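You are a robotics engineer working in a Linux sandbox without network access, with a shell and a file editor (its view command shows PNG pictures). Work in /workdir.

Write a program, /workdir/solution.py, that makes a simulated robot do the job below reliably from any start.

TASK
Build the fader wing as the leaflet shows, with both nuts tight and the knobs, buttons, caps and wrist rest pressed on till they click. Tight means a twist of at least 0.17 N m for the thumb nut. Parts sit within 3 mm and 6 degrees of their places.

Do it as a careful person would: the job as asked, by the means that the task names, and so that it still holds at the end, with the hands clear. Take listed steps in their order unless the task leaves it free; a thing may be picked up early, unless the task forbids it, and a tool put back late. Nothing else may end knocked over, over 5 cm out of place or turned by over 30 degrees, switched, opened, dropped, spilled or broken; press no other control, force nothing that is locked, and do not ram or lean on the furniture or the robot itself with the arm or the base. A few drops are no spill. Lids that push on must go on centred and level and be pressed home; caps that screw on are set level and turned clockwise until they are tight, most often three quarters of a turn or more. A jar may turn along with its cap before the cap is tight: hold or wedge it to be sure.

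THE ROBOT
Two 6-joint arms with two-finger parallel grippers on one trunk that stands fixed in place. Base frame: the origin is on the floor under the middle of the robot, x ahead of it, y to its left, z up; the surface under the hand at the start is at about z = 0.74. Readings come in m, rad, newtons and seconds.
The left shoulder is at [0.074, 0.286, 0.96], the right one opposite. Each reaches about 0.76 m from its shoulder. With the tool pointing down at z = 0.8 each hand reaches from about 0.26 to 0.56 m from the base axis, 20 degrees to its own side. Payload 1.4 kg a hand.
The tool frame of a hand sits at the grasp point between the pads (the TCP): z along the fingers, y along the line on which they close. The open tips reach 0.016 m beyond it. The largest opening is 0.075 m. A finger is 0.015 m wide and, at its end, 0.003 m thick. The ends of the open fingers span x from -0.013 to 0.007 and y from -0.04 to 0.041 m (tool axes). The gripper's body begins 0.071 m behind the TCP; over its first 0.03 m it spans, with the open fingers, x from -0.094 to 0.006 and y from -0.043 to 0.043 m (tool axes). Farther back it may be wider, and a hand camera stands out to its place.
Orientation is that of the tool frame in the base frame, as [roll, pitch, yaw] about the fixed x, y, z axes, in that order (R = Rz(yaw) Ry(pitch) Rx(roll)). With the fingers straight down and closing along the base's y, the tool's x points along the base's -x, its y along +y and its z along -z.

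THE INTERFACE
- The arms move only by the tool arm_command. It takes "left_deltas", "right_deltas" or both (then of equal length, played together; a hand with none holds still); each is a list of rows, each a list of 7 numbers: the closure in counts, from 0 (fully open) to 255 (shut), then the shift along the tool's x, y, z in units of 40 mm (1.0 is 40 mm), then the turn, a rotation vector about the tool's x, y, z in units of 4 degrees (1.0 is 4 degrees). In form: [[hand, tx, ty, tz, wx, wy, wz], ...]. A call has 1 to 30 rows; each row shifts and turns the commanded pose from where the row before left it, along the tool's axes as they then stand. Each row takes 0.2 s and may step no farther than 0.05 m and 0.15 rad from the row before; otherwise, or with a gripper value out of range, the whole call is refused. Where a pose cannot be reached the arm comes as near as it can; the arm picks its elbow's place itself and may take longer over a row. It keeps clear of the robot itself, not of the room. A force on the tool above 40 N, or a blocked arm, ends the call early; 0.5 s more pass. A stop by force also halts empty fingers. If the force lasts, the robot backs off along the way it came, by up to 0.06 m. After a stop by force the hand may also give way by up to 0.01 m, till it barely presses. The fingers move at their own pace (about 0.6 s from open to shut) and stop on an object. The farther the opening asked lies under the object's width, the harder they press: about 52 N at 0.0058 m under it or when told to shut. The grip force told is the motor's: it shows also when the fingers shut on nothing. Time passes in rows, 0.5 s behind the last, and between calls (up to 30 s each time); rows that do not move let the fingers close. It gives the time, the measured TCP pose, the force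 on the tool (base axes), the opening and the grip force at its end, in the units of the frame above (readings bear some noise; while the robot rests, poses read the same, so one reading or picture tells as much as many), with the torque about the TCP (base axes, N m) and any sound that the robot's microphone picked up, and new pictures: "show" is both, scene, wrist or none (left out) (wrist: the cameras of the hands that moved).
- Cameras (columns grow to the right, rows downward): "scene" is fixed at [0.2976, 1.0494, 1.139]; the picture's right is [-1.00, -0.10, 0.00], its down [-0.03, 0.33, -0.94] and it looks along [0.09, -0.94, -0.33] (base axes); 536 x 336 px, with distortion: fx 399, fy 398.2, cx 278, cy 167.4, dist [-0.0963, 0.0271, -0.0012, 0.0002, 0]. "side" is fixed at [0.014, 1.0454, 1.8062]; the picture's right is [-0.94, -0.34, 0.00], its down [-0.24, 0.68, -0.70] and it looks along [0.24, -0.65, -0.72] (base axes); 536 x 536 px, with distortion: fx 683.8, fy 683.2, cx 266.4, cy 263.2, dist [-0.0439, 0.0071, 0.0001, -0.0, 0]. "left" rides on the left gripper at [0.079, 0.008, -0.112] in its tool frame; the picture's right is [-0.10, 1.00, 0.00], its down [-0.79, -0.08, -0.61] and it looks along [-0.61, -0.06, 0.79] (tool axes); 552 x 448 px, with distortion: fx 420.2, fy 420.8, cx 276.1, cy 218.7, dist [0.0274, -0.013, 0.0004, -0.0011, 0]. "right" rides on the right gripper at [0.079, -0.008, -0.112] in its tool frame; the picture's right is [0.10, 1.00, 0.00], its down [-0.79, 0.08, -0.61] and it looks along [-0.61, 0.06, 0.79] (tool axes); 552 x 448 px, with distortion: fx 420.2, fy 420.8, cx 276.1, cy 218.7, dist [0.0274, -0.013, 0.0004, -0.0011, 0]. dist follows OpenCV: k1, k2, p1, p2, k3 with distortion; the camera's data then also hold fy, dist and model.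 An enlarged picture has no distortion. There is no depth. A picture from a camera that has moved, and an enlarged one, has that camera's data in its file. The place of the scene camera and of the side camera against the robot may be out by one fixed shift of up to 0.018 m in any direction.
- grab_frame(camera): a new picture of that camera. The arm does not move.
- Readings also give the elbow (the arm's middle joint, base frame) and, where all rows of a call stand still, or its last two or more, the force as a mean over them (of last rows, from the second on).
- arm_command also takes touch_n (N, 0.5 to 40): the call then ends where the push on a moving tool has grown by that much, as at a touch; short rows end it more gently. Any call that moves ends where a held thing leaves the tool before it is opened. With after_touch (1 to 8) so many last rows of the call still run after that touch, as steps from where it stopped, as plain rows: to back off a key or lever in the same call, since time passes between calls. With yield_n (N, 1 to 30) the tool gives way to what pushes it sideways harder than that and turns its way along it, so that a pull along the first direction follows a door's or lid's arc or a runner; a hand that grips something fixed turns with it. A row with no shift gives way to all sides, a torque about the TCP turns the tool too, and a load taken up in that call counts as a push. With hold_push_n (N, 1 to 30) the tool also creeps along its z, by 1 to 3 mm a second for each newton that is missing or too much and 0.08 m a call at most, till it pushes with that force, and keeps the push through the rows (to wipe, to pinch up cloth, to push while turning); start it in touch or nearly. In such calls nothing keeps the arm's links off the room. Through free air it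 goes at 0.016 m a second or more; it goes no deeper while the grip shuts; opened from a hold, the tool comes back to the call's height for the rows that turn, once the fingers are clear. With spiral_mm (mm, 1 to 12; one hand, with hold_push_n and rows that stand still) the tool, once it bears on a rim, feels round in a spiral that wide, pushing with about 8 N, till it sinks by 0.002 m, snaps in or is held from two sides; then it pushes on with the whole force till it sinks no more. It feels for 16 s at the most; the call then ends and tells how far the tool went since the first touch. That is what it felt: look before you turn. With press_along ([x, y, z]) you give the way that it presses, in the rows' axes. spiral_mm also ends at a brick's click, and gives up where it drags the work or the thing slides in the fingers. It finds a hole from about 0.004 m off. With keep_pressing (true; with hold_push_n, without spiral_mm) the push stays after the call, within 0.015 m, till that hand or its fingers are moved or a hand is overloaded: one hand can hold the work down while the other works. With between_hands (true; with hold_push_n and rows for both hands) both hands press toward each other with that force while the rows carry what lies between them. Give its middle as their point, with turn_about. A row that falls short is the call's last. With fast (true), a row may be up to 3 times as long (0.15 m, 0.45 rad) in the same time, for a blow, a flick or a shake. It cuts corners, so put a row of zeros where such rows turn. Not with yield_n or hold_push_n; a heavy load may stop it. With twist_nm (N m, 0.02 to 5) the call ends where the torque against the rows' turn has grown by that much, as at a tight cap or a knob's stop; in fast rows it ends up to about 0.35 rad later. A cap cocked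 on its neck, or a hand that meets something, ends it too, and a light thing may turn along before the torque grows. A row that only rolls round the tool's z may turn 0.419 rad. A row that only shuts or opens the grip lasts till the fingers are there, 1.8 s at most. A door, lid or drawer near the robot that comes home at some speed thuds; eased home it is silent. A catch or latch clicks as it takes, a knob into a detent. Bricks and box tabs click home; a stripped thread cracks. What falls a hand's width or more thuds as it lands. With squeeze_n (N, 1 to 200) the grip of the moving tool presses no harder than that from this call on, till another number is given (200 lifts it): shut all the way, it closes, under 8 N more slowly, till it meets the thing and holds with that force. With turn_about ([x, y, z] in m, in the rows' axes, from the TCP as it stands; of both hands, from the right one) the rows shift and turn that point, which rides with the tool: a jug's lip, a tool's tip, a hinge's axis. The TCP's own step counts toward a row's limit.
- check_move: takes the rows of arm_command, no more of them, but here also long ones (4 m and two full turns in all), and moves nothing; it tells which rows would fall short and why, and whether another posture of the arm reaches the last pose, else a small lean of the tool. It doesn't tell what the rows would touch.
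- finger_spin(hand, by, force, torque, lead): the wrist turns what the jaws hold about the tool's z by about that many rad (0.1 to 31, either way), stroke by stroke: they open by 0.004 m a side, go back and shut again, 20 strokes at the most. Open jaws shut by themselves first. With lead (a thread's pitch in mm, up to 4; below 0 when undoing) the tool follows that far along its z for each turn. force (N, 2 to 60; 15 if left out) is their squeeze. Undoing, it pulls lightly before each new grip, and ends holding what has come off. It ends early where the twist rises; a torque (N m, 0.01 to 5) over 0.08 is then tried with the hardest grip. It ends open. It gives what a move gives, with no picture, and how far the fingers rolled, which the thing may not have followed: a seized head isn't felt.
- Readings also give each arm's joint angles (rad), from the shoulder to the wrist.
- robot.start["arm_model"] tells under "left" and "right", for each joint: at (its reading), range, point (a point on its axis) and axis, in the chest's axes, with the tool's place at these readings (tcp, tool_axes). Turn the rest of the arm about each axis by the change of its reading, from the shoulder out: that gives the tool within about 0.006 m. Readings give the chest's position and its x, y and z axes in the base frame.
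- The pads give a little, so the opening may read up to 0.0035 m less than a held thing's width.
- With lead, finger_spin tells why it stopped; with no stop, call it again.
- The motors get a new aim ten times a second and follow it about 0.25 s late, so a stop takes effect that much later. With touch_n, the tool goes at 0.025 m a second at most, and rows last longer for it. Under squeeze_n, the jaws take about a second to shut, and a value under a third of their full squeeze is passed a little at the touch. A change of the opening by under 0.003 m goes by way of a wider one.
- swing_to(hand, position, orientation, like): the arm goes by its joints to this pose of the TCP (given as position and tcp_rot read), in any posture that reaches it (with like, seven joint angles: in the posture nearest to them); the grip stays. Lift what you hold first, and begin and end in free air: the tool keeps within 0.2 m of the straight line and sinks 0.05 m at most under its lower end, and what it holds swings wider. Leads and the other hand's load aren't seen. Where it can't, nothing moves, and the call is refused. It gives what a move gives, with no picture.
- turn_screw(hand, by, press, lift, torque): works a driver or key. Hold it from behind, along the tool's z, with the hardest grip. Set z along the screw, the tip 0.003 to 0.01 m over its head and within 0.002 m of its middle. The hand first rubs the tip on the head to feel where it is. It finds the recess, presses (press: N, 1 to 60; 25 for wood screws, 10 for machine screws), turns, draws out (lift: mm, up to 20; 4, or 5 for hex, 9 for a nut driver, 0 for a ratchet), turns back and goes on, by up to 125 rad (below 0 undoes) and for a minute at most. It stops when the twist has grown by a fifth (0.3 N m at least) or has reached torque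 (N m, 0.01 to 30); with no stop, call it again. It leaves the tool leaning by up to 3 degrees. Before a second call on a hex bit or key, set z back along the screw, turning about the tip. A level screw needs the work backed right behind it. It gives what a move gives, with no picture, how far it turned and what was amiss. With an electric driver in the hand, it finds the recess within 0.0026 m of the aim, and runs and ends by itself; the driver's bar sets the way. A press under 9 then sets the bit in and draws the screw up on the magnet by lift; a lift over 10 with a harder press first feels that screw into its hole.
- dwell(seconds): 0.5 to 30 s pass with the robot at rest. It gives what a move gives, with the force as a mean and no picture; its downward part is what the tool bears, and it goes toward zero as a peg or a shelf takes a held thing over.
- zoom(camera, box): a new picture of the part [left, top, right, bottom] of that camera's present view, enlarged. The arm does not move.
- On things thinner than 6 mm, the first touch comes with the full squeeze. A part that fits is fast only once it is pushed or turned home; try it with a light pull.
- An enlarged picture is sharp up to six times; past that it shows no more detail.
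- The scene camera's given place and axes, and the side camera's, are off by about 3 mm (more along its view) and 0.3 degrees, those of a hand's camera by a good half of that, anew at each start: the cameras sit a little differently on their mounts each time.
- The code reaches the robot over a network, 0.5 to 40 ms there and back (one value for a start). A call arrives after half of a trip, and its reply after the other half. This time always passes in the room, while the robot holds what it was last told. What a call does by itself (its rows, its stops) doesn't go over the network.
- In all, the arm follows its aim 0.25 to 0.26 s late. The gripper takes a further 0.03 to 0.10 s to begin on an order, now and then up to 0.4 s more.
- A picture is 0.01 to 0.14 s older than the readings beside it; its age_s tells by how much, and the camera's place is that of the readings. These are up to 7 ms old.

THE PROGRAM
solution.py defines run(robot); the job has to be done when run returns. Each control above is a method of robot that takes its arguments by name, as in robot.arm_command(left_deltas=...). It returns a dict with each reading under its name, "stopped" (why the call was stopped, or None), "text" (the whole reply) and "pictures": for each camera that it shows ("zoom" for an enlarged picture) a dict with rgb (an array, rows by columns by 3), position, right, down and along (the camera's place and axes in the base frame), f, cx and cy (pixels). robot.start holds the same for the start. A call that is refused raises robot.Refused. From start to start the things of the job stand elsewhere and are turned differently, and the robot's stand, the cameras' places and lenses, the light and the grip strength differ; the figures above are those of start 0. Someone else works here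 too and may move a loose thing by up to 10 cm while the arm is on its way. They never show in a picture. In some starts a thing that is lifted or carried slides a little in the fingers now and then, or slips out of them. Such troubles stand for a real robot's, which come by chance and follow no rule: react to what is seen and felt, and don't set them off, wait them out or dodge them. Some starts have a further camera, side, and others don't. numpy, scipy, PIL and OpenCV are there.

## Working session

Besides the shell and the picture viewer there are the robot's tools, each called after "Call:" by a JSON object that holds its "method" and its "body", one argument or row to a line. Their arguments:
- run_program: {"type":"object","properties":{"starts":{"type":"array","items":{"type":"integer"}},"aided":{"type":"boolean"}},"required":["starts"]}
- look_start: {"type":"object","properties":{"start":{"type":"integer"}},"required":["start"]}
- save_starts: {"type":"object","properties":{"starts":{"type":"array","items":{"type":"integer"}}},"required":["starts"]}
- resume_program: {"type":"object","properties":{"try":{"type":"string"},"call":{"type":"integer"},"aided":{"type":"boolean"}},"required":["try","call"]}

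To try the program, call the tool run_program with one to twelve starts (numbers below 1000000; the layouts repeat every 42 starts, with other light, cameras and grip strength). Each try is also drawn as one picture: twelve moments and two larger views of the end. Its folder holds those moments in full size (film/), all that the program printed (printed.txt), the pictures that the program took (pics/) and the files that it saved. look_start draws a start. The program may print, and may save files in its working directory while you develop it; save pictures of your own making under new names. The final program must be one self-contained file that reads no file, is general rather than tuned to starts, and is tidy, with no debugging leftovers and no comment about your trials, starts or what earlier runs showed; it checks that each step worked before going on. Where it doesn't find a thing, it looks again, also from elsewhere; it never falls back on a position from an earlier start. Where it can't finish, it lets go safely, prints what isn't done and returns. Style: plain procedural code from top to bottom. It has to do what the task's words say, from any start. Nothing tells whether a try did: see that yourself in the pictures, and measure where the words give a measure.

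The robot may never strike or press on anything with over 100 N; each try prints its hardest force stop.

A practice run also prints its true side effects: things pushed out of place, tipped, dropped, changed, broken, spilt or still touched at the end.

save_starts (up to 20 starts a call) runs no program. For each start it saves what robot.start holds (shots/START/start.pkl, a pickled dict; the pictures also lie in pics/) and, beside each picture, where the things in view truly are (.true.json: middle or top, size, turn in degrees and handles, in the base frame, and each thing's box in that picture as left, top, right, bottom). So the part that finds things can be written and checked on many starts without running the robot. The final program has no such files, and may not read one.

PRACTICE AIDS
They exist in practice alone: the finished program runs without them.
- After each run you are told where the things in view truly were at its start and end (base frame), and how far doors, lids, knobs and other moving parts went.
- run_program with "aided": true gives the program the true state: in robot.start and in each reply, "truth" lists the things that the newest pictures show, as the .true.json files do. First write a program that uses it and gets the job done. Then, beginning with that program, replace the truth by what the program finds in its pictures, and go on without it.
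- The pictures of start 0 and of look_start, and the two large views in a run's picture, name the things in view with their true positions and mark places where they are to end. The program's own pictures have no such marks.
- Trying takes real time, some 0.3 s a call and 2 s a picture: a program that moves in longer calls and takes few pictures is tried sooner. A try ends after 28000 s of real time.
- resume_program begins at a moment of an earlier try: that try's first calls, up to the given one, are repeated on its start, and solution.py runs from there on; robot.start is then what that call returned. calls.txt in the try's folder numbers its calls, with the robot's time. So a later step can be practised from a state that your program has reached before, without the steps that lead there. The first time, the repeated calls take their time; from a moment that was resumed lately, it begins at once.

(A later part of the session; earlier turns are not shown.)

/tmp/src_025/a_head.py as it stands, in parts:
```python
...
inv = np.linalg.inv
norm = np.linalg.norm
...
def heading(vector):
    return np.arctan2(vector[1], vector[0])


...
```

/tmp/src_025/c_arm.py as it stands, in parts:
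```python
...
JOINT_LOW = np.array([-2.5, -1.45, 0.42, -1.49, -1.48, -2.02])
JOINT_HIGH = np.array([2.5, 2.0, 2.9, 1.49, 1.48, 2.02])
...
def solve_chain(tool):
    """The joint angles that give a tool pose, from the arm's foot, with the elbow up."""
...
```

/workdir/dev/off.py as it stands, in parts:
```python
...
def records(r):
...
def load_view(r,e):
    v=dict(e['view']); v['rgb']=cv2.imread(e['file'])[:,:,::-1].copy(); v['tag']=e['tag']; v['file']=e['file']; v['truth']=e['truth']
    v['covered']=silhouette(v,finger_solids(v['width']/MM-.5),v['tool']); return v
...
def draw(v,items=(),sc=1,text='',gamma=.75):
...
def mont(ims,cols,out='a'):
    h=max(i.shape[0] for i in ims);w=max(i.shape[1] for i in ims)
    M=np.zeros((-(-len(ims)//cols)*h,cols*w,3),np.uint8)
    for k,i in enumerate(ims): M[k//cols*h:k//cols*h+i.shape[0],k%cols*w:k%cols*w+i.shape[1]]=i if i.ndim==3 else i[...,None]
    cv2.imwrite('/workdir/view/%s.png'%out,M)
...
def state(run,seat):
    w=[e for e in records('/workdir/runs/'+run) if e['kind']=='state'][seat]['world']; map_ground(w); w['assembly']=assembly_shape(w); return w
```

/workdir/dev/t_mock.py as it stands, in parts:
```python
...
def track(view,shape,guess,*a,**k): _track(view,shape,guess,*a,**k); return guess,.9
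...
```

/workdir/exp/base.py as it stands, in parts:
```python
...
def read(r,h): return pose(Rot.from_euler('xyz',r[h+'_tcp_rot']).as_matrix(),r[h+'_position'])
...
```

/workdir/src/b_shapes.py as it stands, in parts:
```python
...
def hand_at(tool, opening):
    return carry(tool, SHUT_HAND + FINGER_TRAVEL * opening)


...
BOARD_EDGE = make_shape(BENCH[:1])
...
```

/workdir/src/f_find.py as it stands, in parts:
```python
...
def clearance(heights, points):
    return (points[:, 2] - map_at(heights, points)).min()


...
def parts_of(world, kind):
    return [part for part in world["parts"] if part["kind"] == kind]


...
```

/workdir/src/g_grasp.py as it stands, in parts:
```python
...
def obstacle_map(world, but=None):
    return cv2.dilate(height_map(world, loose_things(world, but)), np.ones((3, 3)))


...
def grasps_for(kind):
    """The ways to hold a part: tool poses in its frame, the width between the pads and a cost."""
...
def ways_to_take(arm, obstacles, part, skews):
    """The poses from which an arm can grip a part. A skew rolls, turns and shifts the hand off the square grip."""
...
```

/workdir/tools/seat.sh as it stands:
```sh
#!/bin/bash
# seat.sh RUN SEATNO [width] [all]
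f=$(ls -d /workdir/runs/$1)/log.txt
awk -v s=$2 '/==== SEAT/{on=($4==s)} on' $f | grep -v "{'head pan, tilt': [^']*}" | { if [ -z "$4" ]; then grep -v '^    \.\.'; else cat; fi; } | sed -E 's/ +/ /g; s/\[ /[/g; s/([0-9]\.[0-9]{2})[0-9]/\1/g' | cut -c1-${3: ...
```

```bash
cd /workdir && cat dev/off.py | head -60; cat dev/show.py | head -30; python3 dev/show.py 3 1 026_47:185,1110,1384 026_59:434,435,1579
```

```text
# offline helpers: exec(open('/workdir/dev/off.py').read())
import os
os.environ['OMP_NUM_THREADS']=os.environ['OPENBLAS_NUM_THREADS']='1'
import glob,pickle,sys,time,json
for _f in sorted(glob.glob('/workdir/src/*.py'))+['/workdir/dev/hooks.py']: exec(compile(open(_f).read(),_f,'exec'))
def note(*a,level=1):
    if level<=VERB: print(*['%.3f'%x if isinstance(x,float) else x for x in a])
def keep(*a,**k): pass
VERB=0
def rundir(r): return r if '/' in str(r) else sorted(glob.glob('/workdir/runs/%s*'%r))[0]
def records(r):
    out=[]
    with open(rundir(r)+'/log.pkl','rb') as f:
        while True:
            try: out.append(pickle.load(f))
            except (EOFError,pickle.UnpicklingError): break
    F=sorted(glob.glob(rundir(r)+'/pics/*_zoom.png'),key=lambda f:int(os.path.basename(f).split('_')[0])); V=[e for e in out if e['kind']=='view']
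    for e,f in zip(V,F[-len(V):] if len(F)>len(V)+1 else F): e['file']=f
    return out
def load_view(r,e):
    v=dict(e['view']); v['rgb']=cv2.imread(e['file'])[:,:,::-1].copy(); v['tag']=e['tag']; v['file']=e['file']; v['truth']=e['truth']
    v['covered']=silhouette(v,finger_solids(v['width']/MM-.5),v['tool']); return v
def views(r,tag=''): return [load_view(r,e) for e in records(r) if e['kind']=='view' and tag in e['tag']]
def draw(v,items=(),sc=1,text='',gamma=.75):
    im=cv2.resize((255*(v['rgb'][:,:,::-1]/255.)**gamma).astype(np.uint8),None,fx=sc,fy=sc,interpolation=cv2.INTER_CUBIC if sc>=1 else cv2.INTER_AREA)
    for shape,T in items:
        P,W=outline(v,shape,T,1500)
        if not len(P): continue
        P=carry(T,P); a,g,w=find_edges(v,P,W@T[:3,:3].T,2)
        for u,dd,ww in zip(project(v,P),g,w): cv2.circle(im,tuple(((u+.5)*sc*16-8).astype(int)),8,(0,255,255) if ww>0 and abs(dd)<1.2 else (255,0,255),-1,cv2.LINE_AA,4)
    cv2.putText(im,'%s %s'%(v.get('n',''),text),(3,13),cv2.FONT_HERSHEY_SIMPLEX,.45,(0,255,255),1)
    return im
def mont(ims,cols,out='a'):
    h=max(i.shape[0] for i in ims);w=max(i.shape[1] for i in ims)
    M=np.zeros((-(-len(ims)//cols)*h,cols*w,3),np.uint8)
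    for k,i in enumerate(ims): M[k//cols*h:k//cols*h+i.shape[0],k%cols*w:k%cols*w+i.shape[1]]=i if i.ndim==3 else i[...,None]
    cv2.imwrite('/workdir/view/%s.png'%out,M)
def fitparams(fn,P,V,fixed=(),reaches=(8,6,4,3,2.5,2.5),slack=(.02,.02,.02,.1,.1,.1),hold=.5):
    names=[k for k in P if k not in fixed]
    for reach in reaches:
        So,Ma=fn(P); m=make_shape(So,Ma); V0=np.vstack(list(So)+list(Ma)); D=[]
        for k in names:
            So,Ma=fn({**P,k:P[k]+.01}); D.append((np.vstack(list(So)+list(Ma))-V0)/.01*MM)
        D=np.stack(D,2); A=np.eye(len(names))*hold*reach**2; b=np.zeros(len(names)); sc=[]
        for v in V:
            d=norm(v['T'][:3,3]-v['camera'][:3,3])/v['f']
            v['T'],s=track(v,m,v['T'],(reach+2)*d,slack,1000); sc.append(s); T=v['T']
            Q,W=outline(v,m,T,2000); e,f=v['dev_edge']; Q=carry(T,Q)
            a,g,w=find_edges(v,Q,W@T[:3,:3].T,reach); G=pixel_rates(v,Q,a); W=np.sqrt(w/(1+(g/(reach*.4))**2)**2)
            Dp=D[m['index'][e,0]]*f[:,None,None]+D[m['index'][e,1]]*(1-f[:,None,None])
            J=np.c_[G,np.cross(Q-Q.mean(0),G)]*W[:,None]; K=np.einsum('ij,ijk->ik',G@T[:3,:3],Dp)*W[:,None]
            K-=J@np.linalg.lstsq(J,K,rcond=1e-4)[0]; A+=K.T@K; b+=K.T@(g*W)
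        for k,dx in zip(names,np.linalg.solve(A,b)): P[k]+=dx
    print({k:round(float(v),2) for k,v in P.items()}); print([round(float(s),2) for s in sc])
    return make_shape(*fn(P))
def oldviews(r,tag=''):
    L=pickle.load(open(rundir(r)+'/log.pkl','rb')); out=[]
    for e in L['log']:
        if e['kind']=='pic' and tag in e['tag'] and e['cam'] in('left','right') and 'dist' not in e['p']:
            p=e['p'];h=e['cam'];C=camera_pose(p);T=C@inv(inv(read_pose(L['start'],h))@camera_pose(L['start']['pictures'][h]))
# show.py RUN cols scale n1 n2 ...   draws views (by call number) with fits
exec(open('/workdir/dev/off.py').read())
def shape_of(e):
    if e['name']=='assembly': return assembly_shape({'fitted':e['fitted']})
    if e['name'].startswith('stem'): return STEMS[e['name'].split()[1]]
    return KINDS[e['name']]['shape']
def shown(run,ns,sc,plain=False):
    R=records(run); out=[]; V=[e for e in R if e['kind']=='view']
    for n in ns:
        near=min(abs(e['n']-n) for e in V)
        for e in [e for e in V if abs(e['n']-n)==near][:1]:
            v=load_view(run,e); items=[]; txt=run.split('start')[1]+' '+e['tag']
            for f in R:
                if f['kind'] in('fit','part') and f['view']==e['n']:
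                    T=f['pose'] if 'camera' not in f else v['camera']@inv(f['camera'])@f['pose']
                    items.append((shape_of(f),T)); txt+=' %.2f'%f['score']
            out.append(draw(v,[] if plain else items,sc,txt))
    return out
if __name__=='__main__':
    cols,sc=int(sys.argv[1]),float(sys.argv[2]); ims=[]
    for a in sys.argv[3:]:
        run,ns=a.split(':')[:2]; run=run.replace('_','_start'); ims+=shown(run,[int(n) for n in ns.split(',')],sc,a.endswith(':p'))
    mont(ims,cols)
```

View /workdir/view/a.png

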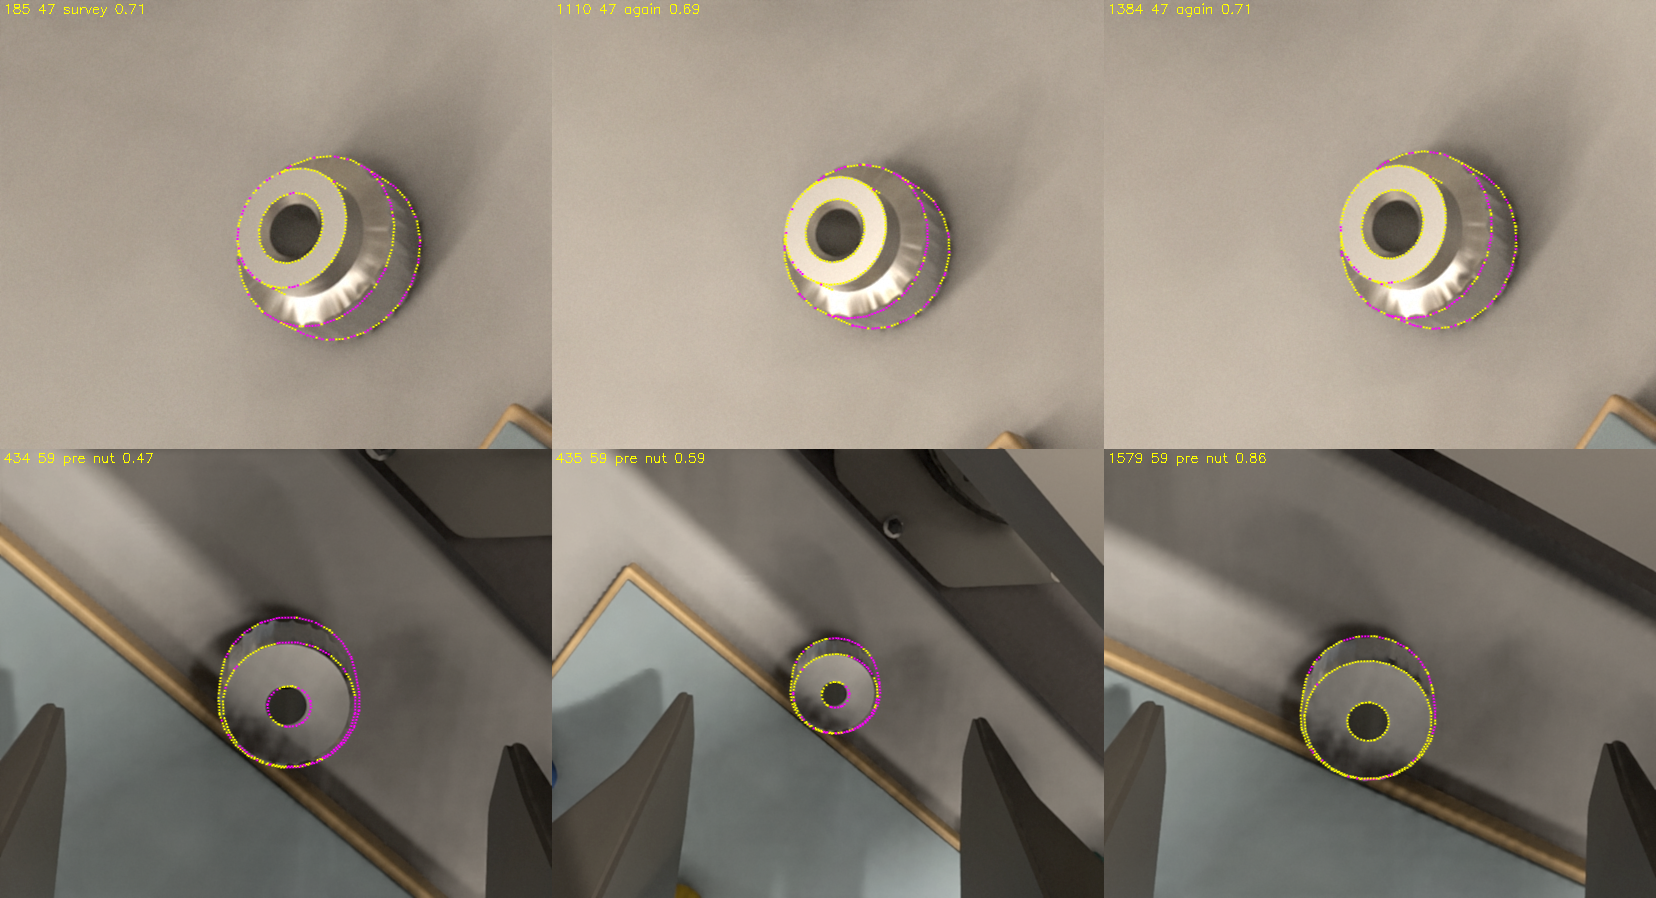

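```bash
cd /workdir && sed -n 60,100p dev/off.py | cut -c1-250; cat dev/t_loc.py | cut -c1-250; grep -n "^\s*\(.. \)\?\[43[3-5]\]" runs/026_start59/log.txt | cut -c1-150; cat > /tmp/d1.py <<'EOF'
exec(open('/workdir/dev/off.py').read())
R=records('026_start59'); S=[e for e in R if e['kind']=='state']
for k in(0,5,6): w=S[k]['world']; print(w['chassis'][:3,3],w['bench'][:3,3],heading(w['bench'][:3,0]))
EOF
python3 /tmp/d1.py
```

```text
            p=e['p'];h=e['cam'];C=camera_pose(p);T=C@inv(inv(read_pose(L['start'],h))@camera_pose(L['start']['pictures'][h]))
            v=dict(rgb=p['rgb'],f=p['f'],centre=np.array([p['cx'],p['cy']]),camera=C,tool=T,tag=e['tag'],n=e['n'],truth=L['start']['truth'])
            v['covered']=silhouette(v,finger_solids(e['r'][h+'_gripper_width']/MM-.5),T); out.append(v)
    return out
def worldof(r): return [e for e in records(r) if e['kind']=='world'][0]
R15=['015_start%d'%k for k in(0,2,4,5,6,11,16,18)]

def state(run,seat):
    w=[e for e in records('/workdir/runs/'+run) if e['kind']=='state'][seat]['world']; map_ground(w); w['assembly']=assembly_shape(w); return w
# t_loc.py RUN starts... : redo the weak locates offline
exec(open('/workdir/dev/off.py').read())
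ims=[]
for k in sys.argv[3:]:
    run='%s_start%s'%(sys.argv[1],k); R=records('/workdir/runs/'+run); V={e['view']['n']:e for e in R if e['kind']=='view'}; w=None; listed=[]; done=[]
    for e in R:
        if e['kind']=='state': w=e['world']; listed=list(w['parts']); fresh=True
        if e['kind']=='part': listed.append(dict(kind=e['name'],pose=e['pose'],score=e['score']))
        if e['kind']=='fit' and e['tag'].startswith('pre') and e['score']<.74 and e['name'] in KINDS and KINDS[e['name']]['span']<.2:
            c=[p for p in listed if p['kind']==e['name'] and norm((p['pose']-e['pose'])[:3,3])<.04]
            if not c or any(abs(e['view']-d)<2 for d in done): continue
            done.append(e['view'])
            if fresh: map_ground(w); fresh=False
            v=load_view(run,V[e['view']]); t=time.time(); v['heights']=cv2.dilate(w['ground'],np.ones((11,11)))
            f,s=relocate(w,v,c[-1],.013)
            print(k,e['view'],e['name'],'%.2f -> %.2f'%(e['score'],s),'listed %.2f'%c[-1]['score'],'%.1fs'%(time.time()-t),flush=True)
            ims.append(draw(v,[(KINDS[e['name']]['shape'],f)],.45,'%s %.2f>%.2f'%(k,e['score'],s)))
mont(ims,6,sys.argv[2])
443:    .. [433] renewed [  4.5  12.7  13.1 -12.7  -6.6   5.4]
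444:    .. [434]   board 0.011 [-0.4  0.  -0. ]
445:[434] locate nut 0.467 [   -1.4     1.4     8.7     0.      0.  -2640.8] tilt 0 1
446:    .. [435]   board 0.258 [-0.4  0.  -0. ]
447:[435] locate nut 0.594 [   -1.3     1.4     8.8     0.      0.  -2827.9] tilt 0 1
[0.4 0.2 0.7] [0.4 0.2 0.7] -0.0005151316324444442
[0.4 0.2 0.7] [0.4 0.2 0.7] -0.0005151316324444442
[0.4 0.2 0.7] [0.4 0.2 0.7] -0.0005151316324444442
```

```bash
cd /workdir && cat > /tmp/d1.py <<'EOF'
exec(open('/workdir/dev/off.py').read())
R=records('026_start59'); w=state('026_start59',5); V={e['view']['n']:e for e in R if e['kind']=='view'}
print(w['chassis'][:3,3]*1000,w['bench'][:3,3]*1000)
ims=[]
for n in(434,435,1579):
    v=load_view('026_start59',V[n]); ims.append(draw(v,[(BOARD_EDGE,w['bench'])]))
    for r in(.005,.008,.012):
        s,sc=track(v,BOARD_EDGE,w['bench'],r,(0.006,0.006,1e-4,1e-4,1e-4,1e-4)); print(n,r,sc,(s-w['bench'])[:3,3]*1000)
mont(ims,3)
EOF
python3 /tmp/d1.py; for d in runs/026_start*; do echo -n "${d##*start}: "; grep " board " $d/log.txt | tr -d '[]' | awk '$4>0.6{printf "%s,%s ",$5,$6} $4<=0.6&&$4>0.005{printf "(%.1f) ",$4}' | cut -c1-260; echo; done
```

```text
[371.4 228.4 749. ] [363.3 232.3 749. ]
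434 0.005 0.03937007874015748 [ 0.5 -0.   0. ]
434 0.008 0.04032258064516129 [-0.9  0.  -0. ]
434 0.012 0.03225806451612903 [-0.8  0.  -0. ]
435 0.005 0.23636363636363636 [-0.  0. -0.]
435 0.008 0.23636363636363636 [-0.7  0.  -0. ]
435 0.012 0.23636363636363636 [-0.8  0.  -0. ]
1579 0.005 0.02654867256637168 [-0.2  0.  -0. ]
1579 0.008 0.017857142857142856 [-0.2  0.  -0. ]
1579 0.012 0.026785714285714284 [-0.2  0.  -0. ]
13: -3.5,0. 0.3,-0. -0.7,0. 0.9,-0. 3.3,-0.2 0.3,-0. -3.3,0.9 -0.,-0. -1.3,-4. 0.4,0.7 (0.3) (0.3) -0.,-0.2 0.,0.4 (0.5) (0.4) (0.5) (0.5) 0.7,-0. -0.2,0. 0.,0.1 0.,0.3 (0.2) (0.2) (0.6) (0.6) (0.5) (0.5) 0.9,3.6 -0.2,0.4 -0.4,0. -0.1,0. -0.2,0. 1.7,-0. -0.,-0.1 0

44: -5.2,-0.1 -0.1,-0. 2.8,0.5 0.3,1.4 (0.5) (0.6) (0.2) (0.1) (0.1) 0.7,-2.8 -0.4,-0.6 -0.,0.3 0.,-0.2 1.5,0. 0.,0. -2.,0.5 0.6,0.1 1.4,0. -0.,-0. -1.,4.2 -0.4,-1.3 (0.6) (0.6) (0.5) (0.5) 1.5,0. (0.5) 1.1,0. 0.,0. (0.6) (0.6) -0.5,0.5 -0.2,0.4 -0.3,-0. -0.2,-0. 

46: -6.6,0. 0.1,-0. 4.6,-0. 0.3,-0. -0.9,0. 0.5,-0. 0.,0.1 0.,0.1 0.4,-2.6 -0.1,-0.2 0.7,-0. -0.,0. (0.5) (0.5) (0.0) 0.,5.3 1.6,-0.6 -0.2,-0.1 -0.1,0. -0.,0. (0.0) -2.7,0. (0.5) (0.5) -0.3,0. 0.1,-0. (0.5) (0.5) -0.4,0. -0.2,0. 0.5,0.4 -0.1,-0. (0.5) (0.5) (0.5) 

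47: 0.1,2.5 0.1,-0.1 -3.7,0. 0.1,-0. -0.7,0. 0.,-0. (0.5) (0.6) 0.3,-5.1 0.3,0.5 (0.5) (0.5) (0.5) (0.5) 

48: -2.9,0. 0.,-0. -1.5,0. 0.2,-0. -1.9,1.2 -0.3,1.6 1.2,-0.1 0.6,-0. 1.6,1.4 -0.7,-0.5 -1.5,-1.3 0.3,-0. (0.2) (0.4) -0.2,-6.3 0.8,1.3 (0.4) (0.4) (0.5) (0.5) (0.5) (0.5) (0.5) (0.5) -1.1,0. 1.3,-0. 0.,1.7 0.,0. (0.2) (0.2) -0.2,2.3 -0.1,0.4 -0.,-0.4 0.,0.5 -0.,-

52: -6.1,-0.1 0.,0. -1.9,-0. 0.2,0. (0.1) (0.1) (0.2) (0.2) (0.6) (0.6) 1.4,0. -0.,-0. -0.,0.2 0.,-0. -0.5,-0. -0.,-0. -0.1,-0. 0.,0. (0.5) (0.5) 0.,-0.3 0.,-0. (0.5) (0.5) (0.5) (0.5) (0.4) (0.4) 3.5,0. -0.,-0. (0.5) (0.5) (0.5) (0.5) (0.5) (0.5) 2.3,0. 0.,0. -0.

53: -3.8,-0. 0.1,0. -2.3,-0. 0.3,0. 0.9,0. 0.3,0. -0.3,1.3 0.3,-0.1 -0.4,1.4 0.4,-0.2 1.4,-4.5 0.1,0.1 0.5,1.9 -0.,-0. -2.2,-0. 0.,0. 2.1,0. 0.5,0. (0.5) (0.5) (0.5) (0.5) (0.5) (0.5) -0.2,-0. -0.4,-0. (0.5) (0.5) -3.4,-0. 1.3,0. 0.,-0.2 -0.,0.1 (0.5) (0.5) 0.,-0.

54: 2.5,0. 0.4,0. (0.6) (0.5) -3.1,0.5 -0.,-0. 1.4,-0.3 0.1,-0.1 -1.1,-0. -0.6,-0. -1.,-0. -0.,-0. 0.3,0. 0.4,0. -0.5,-0. -0.1,-0. 0.4,0. 0.2,0. 0.,-0.3 -0.,0. -0.8,-0. -0.,-0. 0.,-0.9 0.,-0.2 0.1,0. -0.,-0. 0.9,0. -0.3,-0. (0.5) (0.5) -0.3,-0. -0.,-0. (0.6) (0.5)

56: -4.9,-0. 0.,0. 0.5,2.1 0.3,-0.1 0.8,-1.6 -0.,0. -1.,-0. 0.,0. 2.9,-1.7 -0.2,-0.5 1.,0. 0.2,0. (0.5) (0.5) 0.7,0. 0.,0. (0.2) (0.2) 0.,-0.7 -0.,0.2 -0.,0.2 0.,-0.2 (0.5) (0.5) (0.0) (0.0) (0.5) (0.5) (0.6) 0.8,0. (0.6) (0.6) -0.,0.4 0.,-0. 1.,0. -0.1,-0. -4.1,-

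58: -2.,0. -0.,0. -3.8,0. 1.5,-0. 1.,-0. 0.6,-0. (0.6) (0.6) -1.1,0. -0.,0. 1.5,-0. 0.9,-0. 0.,0.5 0.,0. 1.5,-0. 0.,-0. -0.,-0.1 -0.,-0.2 0.,0. -0.9,0. 0.,-0. 0.9,-0. -0.2,0. (0.5) (0.5) (0.5) -0.2,0. -0.,0. -0.5,0. 0.1,-0. (0.5) (0.4) (0.5) (0.5) -0.,-0.6 0.,0. (

59: -5.9,0. -0.,0. -0.2,0. -0.1,0. -1.8,3.9 0.1,-0.1 (0.6) (0.6) (0.6) (0.6) (0.0) (0.3) (0.3) (0.3) (0.5) (0.5) 2.,-0.7 0.1,-0.1 (0.0) (0.0) (0.6) (0.5) 0.5,-0. (0.6) 

9: -5.,0. 0.1,-0. -1.,0. 0.1,-0. 2.5,3.3 0.7,-0.4 4.7,-2.2 -1.,0.3 -4.3,-4.8 -0.,-0.1 0.5,1. (0.2) (0.2) 1.7,-0. 0.,-0. 0.,2.5 -0.,-0. -0.1,0. -0.,0. 1.3,-0. -0.2,0. 0.3,3.2 -0.2,-0.4 -0.6,-0.1 -0.1,-0. (0.5) (0.5) 0.3,-0.1 (0.4) -0.4,0. -0.,0. 1.4,-0. -0.1,0. (0
```

View /workdir/view/a.png

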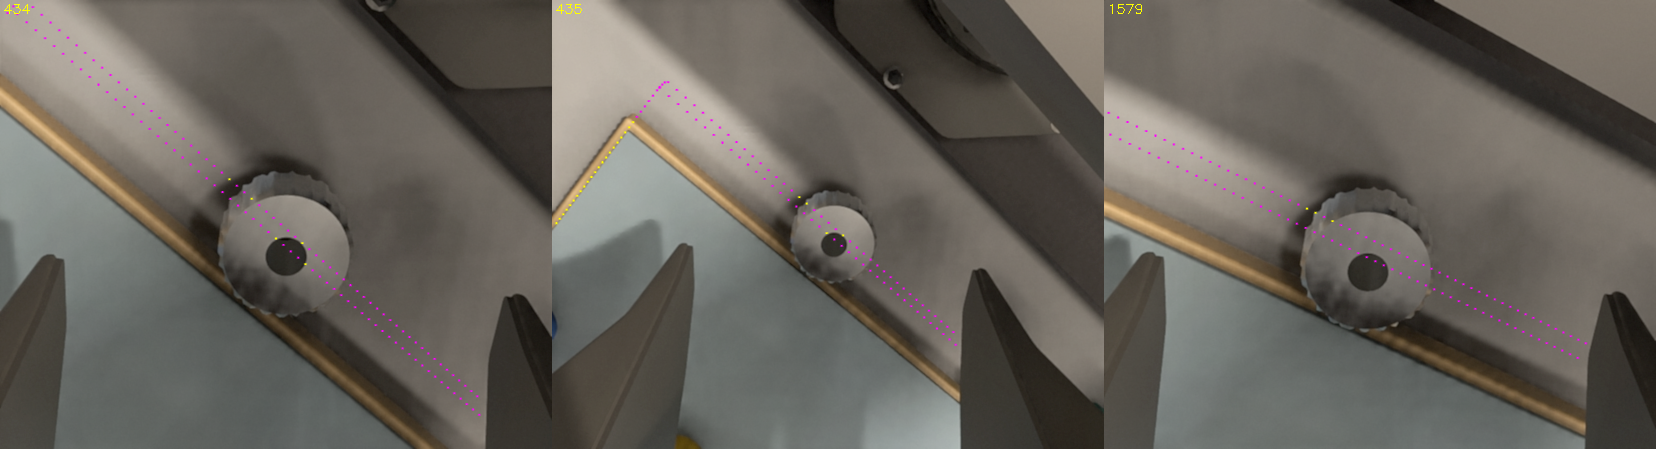

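```bash
cd /workdir && grep "fit nut" runs/026_start59/log.txt | tr -d '[]' | sed 's/\.\. //' | awk '$6>180&&$6<220&&$7<-95&&$7>-135' | cut -c1-100; cat > /tmp/d2.py <<'EOF'
exec(open('/workdir/dev/off.py').read())
w=state('026_start47',6); p=parts_of(w,'nut')[0]; print(p['pose'][:3,3]*1000,w['bench'][:3,3]*1000)
for q in w['parts']:
    if norm((q['pose']-p['pose'])[:3,3])<.12: print(q['kind'],q['pose'][:3,3]*1000)
ob=obstacle_map(w,p); arm=w['right']
T=ways_to_take(arm,ob,p,[(0,0,0)]); print(len(T))
import collections
rows=[]
for g in grasps_for('nut'):
    t=p['pose']@g['tool']
    if t[2,2]>-.5 or abs(t[2,1])>.65: continue
    j=solve_chain(inv(arm['base'])@t)-arm['offsets']; m=min((j-JOINT_LOW).min(),(JOINT_HIGH-j).min())
    if m>0: rows.append((clearance(ob,hand_at(t,.026))*1000,m,j[2],np.degrees(np.arccos(-t[2,2])),t[2,0],g['cost']))
rows.sort(reverse=True); print(len(rows)); print(np.round(rows[:12],2))
EOF
python3 /tmp/d2.py; grep -n "def hand_at" -B22 -A8 src/b_shapes.py | cut -c1-170
```

```text
185   fit nut 0.857 1.000  200.6 -115.3  748.7 tilt 0
    199   fit nut 0.217 1.000  205.3 -132.7  755.5 tilt 64
    207   fit nut 0.208 1.000  205.8 -129.4  755.8 tilt 59
    439   fit nut 0.425 1.000  198.1 -115.5  755.1 tilt 26
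    441   fit nut 0.192 1.000  205.9 -130.6  759.8 tilt 69
    446   fit nut 0.503 1.000  202.1 -114.2  757.6 tilt 6
    456   fit nut 0.507 0.637  200.6 -113.9  756.7 tilt 38
    460   fit nut 0.534 1.000  204.  -121.9  757.7 tilt 0
    471   fit nut 0.541 1.000  204.9 -111.4  757.8 tilt 3
    564   fit nut 0.405 1.000  198.3 -115.1  754.8 tilt 24
    566   fit nut 0.189 1.000  205.9 -130.1  759.8 tilt 69
    575   fit nut 0.397 1.000  203.7 -114.1  757.4 tilt 9
    577   fit nut 0.159 1.000  204.3 -124.4  759.7 tilt 58
    583   fit nut 0.477 1.000  205.1 -122.8  758.1 tilt 4
    591   fit nut 0.459 1.000  205.5 -119.2  758.  tilt 5
    596   fit nut 0.468 0.863  203.4 -112.7  757.7 tilt 0
    629   fit nut 0.405 1.000  203.3 -113.4  759.2 tilt 61
    1266   fit nut 0.337 1.000  196.6 -114.3  754.6 tilt 63
    1357   fit nut 0.373 1.000  204.4 -113.9  759.8 tilt 28
    1449   fit nut 0.472 1.000  194.5 -120.4  752.3 tilt 49
1464   fit nut 0.690 1.000  197.2 -112.5  751.5 tilt 0
    1471   fit nut 0.447 1.000  204.1 -115.5  758.  tilt 18
    1474   fit nut 0.194 1.000  204.6 -130.2  759.5 tilt 68
1537   fit nut 0.602 0.875  205.5 -118.5  757.7 tilt 3
    1550   fit nut 0.555 1.000  203.9 -123.9  758.  tilt 3
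[ 629.2 -126.   757.2] [428.1 273.6 749. ]
red knob [576.4 -39.3 749.1]
button [521.2 -90.1 749.1]
nut [ 629.2 -126.   757.2]
0
99
[[ 0.4  0.2  0.6 45.  -0.7  0.6]
 [ 0.4  0.6  1.  45.  -0.7  0.6]
 [ 0.4  0.8  1.2 45.  -0.7  0.6]
 [-0.   0.9  1.4 51.4 -0.8  0.6]
 [-1.   0.2  0.6 45.  -0.7  0.2]
 [-1.   0.6  1.  45.  -0.7  0.2]
 [-1.   0.8  1.2 45.  -0.7  0.2]
 [-1.2  0.9  1.4 51.4 -0.8  0.2]
 [-2.4  0.2  0.6 45.  -0.7  0. ]
 [-2.4  0.6  1.  45.  -0.7  0. ]
 [-2.5  0.9  1.4 51.4 -0.8  0. ]
 [-6.   0.9  1.5 57.9 -0.8  0.6]]
56-
57-def finger_solids(opening, toe=6.5):
58-    """The two fingers and their slides, in the tool's frame."""
59-    solids = [block((-95, 7), (-45, 45), (-92, -65))]
60-    sections = ((-6.1, 2.9, 16), (-25.3, 7.2, -8), (-48, 17, -30), (-95, 27, -51), (-95, 28, -68))
61-    for side in (1, -1):
62-        rings = [block((heel, toe), (side * opening / 2, side * (opening / 2 + thick)), [z]) for heel, thick, z in sections]
63-        solids += [np.vstack(pair) for pair in zip(rings, rings[1:])]
64-    return solids
65-
66-
67-def hand_points(opening):
68-    """Points all over the hand, with its camera and its motor, in the tool's frame."""
69-    camera = np.vstack([block([x], (-19, 19), [z]) for x, z in ((5, -108), (5, -150), (89, -108), (103, -127))])
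70-    solids = [*finger_solids(opening), camera, block((-76, -12), (-32, 32), (-200, -92))]
71-    blends = [np.linspace([1, 0], [0, 1], count) for count in (6, 7, 3)]
72-    return np.einsum("ai,bj,ck,sijkd->sabcd", *blends, np.reshape(solids, (-1, 2, 2, 2, 3))).reshape(-1, 3) * MM
73-
74-
75-SHUT_HAND, FINGER_TRAVEL = hand_points(0), hand_points(1000) - hand_points(0)
76-
77-
78:def hand_at(tool, opening):
79-    return carry(tool, SHUT_HAND + FINGER_TRAVEL * opening)
80-
81-
82-def chassis_solids():
83-    solids = [block((-90.3, 119.2), (-106.7, 106.7), (0, 8.9)), block((-88.8, 116.6), (-79.8, 79.8), (8.9, 10.7)),
84-              block((-125, -95.8), (-106.7, 106.7), (0, 20.3)), block((-95.8, -90.3), (-106.7, 106.7), (0, 32.5)),
85-              block((119.2, 125), (-106.7, 106.7), (0, 32.5))]
86-    for side in (1, -1):
```

```bash
cd /workdir && tools/seat.sh 026_start48 10 130 | grep -v "survey \|chassis\|sag\|held" | head -30; tools/seat.sh 026_start48 9 130 | grep "MOVE\|grip\|aside\|locate"; echo;  tools/seat.sh 026_start52 10 130 | grep -v "survey \|chassis\|sag\|held" | head -30; echo; tools/seat.sh 026_start53 11 130 | grep -v "survey \|chassis\|sag\|held" | head -20
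```

```text
[852] ==== SEAT 10 button t 1636.60 cpu 128.30 wall 2568.56 MB 183
[852] no move
[911] fit button 1.02 1.00 [684.1 -12.8 746.7] tilt 0
[911] MOVE button right board_goals 3.52 [684.1 -12.8 740.1] z [0.7 0.4 -0.6]
[918] locate button 1.00 [-1.3 -0.7 -5.2 -0.2 0.2 -16.9] tilt 0 3
[918] no move
[923] fit button 1.05 1.00 [684.1 -16. 746.7] tilt 0
[923] MOVE button right board_goals 3.43 [684.1 -16. 740.1] z [0.7 0.4 -0.6]
[927] locate button 0.73 [-5.7 1.2 -4.4 0. 0. 25.2] tilt 0 3
[928] locate button 1.00 [-3.5 2.6 -4.7 -0. 0.1 8.6] tilt 0 3
[933] grip 0.95 opening 34.00 width 15.10 16.00
[935] aside 1.18 [312.6 37.6 749. ] tilt 0
[945] MOVE button left seat_goals 0.09 [312.6 37.6 749.1] z [0. -0. -1.]
[951] locate button 1.05 [1.7 -4.9 0.2 -0. 0. -2. ] tilt 0 1
[955] grip 0.71 opening 34.00 width 15.40 16.00
[960] stem 0.72 [0.2 -0.4 0. ]
[969] dipped 0 [-0.2 0.3 4.1 6.3 13.7 -3. ]
[970] wiggled [1.4 -1.1 1.3 -2.5 3.9 -0. ] 
[971] pressed 6 [0.6 -1.8 -1.3 -3. 4. -3.2] 
[972] !! arm_command {'heard': 'snap'}
[972] pressed 13 [0.3 -2.7 -3.4 -2.9 4.1 -5.1] snap
[976] inspect 0.98 [0. -0. 0. -1.6 -0.8 -4.3]
[976] off [0. 0. 0.] True
[772] MOVE button right board_goals 3.22 [678.8 -14.3 740.1] z [0.7 0.4 -0.6]
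[778] locate button 0.81 [1.9 -1.1 -5.2 -22.1 32.6 38.4] tilt 2 3
[778] MOVE button left board_goals 6.51 [270.9 288.1 748. ] z [-0. -0. -1.]
[784] locate button 0.99 [1.2 -1.7 0.2 0.2 -0.1 -1.7] tilt 90 1
[792] grip 2.26 opening 31.10 width 12.20 13.00
[794] aside 3.79 [371. 480.1 752.2] tilt 28
[801] MOVE button left seat_goals 0.10 [371. 480.1 749.1] z [-0. 0. -1.]
[804] locate button 0.99 [7.7 -17.8 7.1 1272. -1808.6 -2210.7] tilt 90 1
[804] MOVE button left board_goals 1.80 [378.7 462.4 757. ] z [0.2 -0.3 -0.9]
[807] locate button 0.98 [-7.2 11.6 -0.5 0. 0.1 -3136.3] tilt 90 1
[810] locate button 0.95 [-1.3 1.1 -0.1 -0.2 -0.1 2.2] tilt 90 1
[814] grip 0.66 opening 34.00 width 15.40 16.00
[816] aside 1.32 [371.9 480.6 752.2] tilt 28
[826] MOVE button left seat_goals 0.10 [371.9 480.6 749.1] z [-0. 0. -1.]
[829] locate button 1.05 [-1.2 2.1 -0.6 0. -0.1 -7.1] tilt 0 1
[834] grip 0.95 opening 34.00 width 15.60 16.00

[879] ==== SEAT 10 button t 1683.70 cpu 100.02 wall 2588.96 MB 189
[879] no move
[889] fit button 0.69 0.50 [209.1 225.8 755.5] tilt 0
[918] fit button 0.86 1.00 [209.5 232.8 755.6] tilt 6
[918] MOVE button left seat_goals 0.18 [209.2 232.1 749.1] z [-0. -0.1 -1. ]
[921] locate button 1.04 [-0.4 -2.3 -8.7 106.3 -39. -4. ] tilt 0 1
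[926] grip 5.48 opening 34.00 width 33.80 16.00
[928] MOVE button left seat_goals 1.27 [208.8 229.8 744.4] z [-0.1 0.1 -1. ]
[931] locate button 0.78 [1.4 -3.2 0.6 539.2 -893.8 -2958.8] tilt 38 1
[931] MOVE button left board_goals 4.67 [210.2 226.6 745.1] z [0. 0.4 -0.9]
[932] !! arm_command {'left hand out of reach, approached as far as the arm can': "row 13 (row 13: the arm would meet the robot's 
[934] MOVE button left board_goals 4.71 [210.2 226.6 745.1] z [-0. -0. -1.]
[937] locate button 1.05 [-1.5 2.1 -4.8 -541.6 893.9 2962. ] tilt 0 1
[940] locate button 1.04 [-0.6 1. 0.4 -0. 0.1 -5.5] tilt 0 1
[949] grip 1.18 opening 37.50 width 15.20 16.00
[951] aside 0.01 [260.1 -0.5 749. ] tilt 0
[958] MOVE button left seat_goals 0.00 [260.1 -0.5 749.1] z [-0. 0. -1.]
[961] locate button 1.05 [0.2 -1.5 -0.1 -0. 0. -5.4] tilt 0 1
[966] grip 0.40 opening 34.00 width 15.60 16.00
[971] stem 0.89 [0.3 0.1 0. ]
[983] dipped 0 [-1.7 0.9 4.9 5.2 21.5 0.9]
[984] wiggled [0.3 -0.8 0.1 -3.1 5.3 -6. ] 
[985] pressed 6 [0.2 -0.4 -1.3 -1. 5.8 -3.7] 
[986] !! arm_command {'heard': 'snap'}
[986] pressed 13 [0.4 -0.5 -3.4 -2. 3.9 -3.6] snap
[990] inspect 1.00 [0.2 -0.1 -0.5 -5.1 -1. -5.5]
[990] off [0. 0. 0.] True

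[1015] ==== SEAT 11 red knob t 1918.40 cpu 123.40 wall 3129.56 MB 181
[1015] MOVE red knob right board_goals 1.69 [431.6 -223.9 748.6] z [0. 0.5 -0.8]
[1021] locate red knob 0.00 [10.2 7.9 0. 0.1 -0. -68.2] tilt 89 1
[1022] locate red knob 0.00 [-29.1 7.4 0. 0.1 -0. 100. ] tilt 90 1
[1030] fit red knob 0.63 1.00 [394.6 -305.5 748.5] tilt 90
[1034] fit red knob 0.64 1.00 [391.8 -305.2 748.6] tilt 89
[1038] fit red knob 0.62 1.00 [390.7 -306.2 748.5] tilt 90
[1121] MOVE red knob right board_goals 1.68 [394. -295.9 748.6] z [0.1 0.5 -0.8]
[1126] locate red knob 0.78 [2. -0.9 0.9 -0.1 0. -5.8] tilt 89 1
[1131] grip 1.13 opening 35.10 width 15.50 15.80
[1133] aside 1.10 [320.2 24.3 749.1] tilt 0
[1143] MOVE red knob left seat_goals 0.21 [320.2 24.3 749.1] z [0.1 -0.2 -1. ]
[1150] locate red knob 0.94 [1.9 -0.2 0.4 -0. 0.1 -1366.9] tilt 0 1
[1153] grip 1.41 opening 35.10 width 15.50 15.80
[1158] stem 0.42 [0.3 0. 0. ]
[1165] dipped 0 [-0.5 0. 9.7 -7.2 14.6 4. ]
[1166] wiggled [0.7 0.7 5.7 -4.5 5.4 2.3] 
[1168] pressed 6 [0.5 2. 0. 1.7 -0.4 3.7] 
[1169] !! arm_command {'heard': 'snap'}
[1169] pressed 13 [0.2 2.3 -2.1 3.8 4.5 4.2] snap
```

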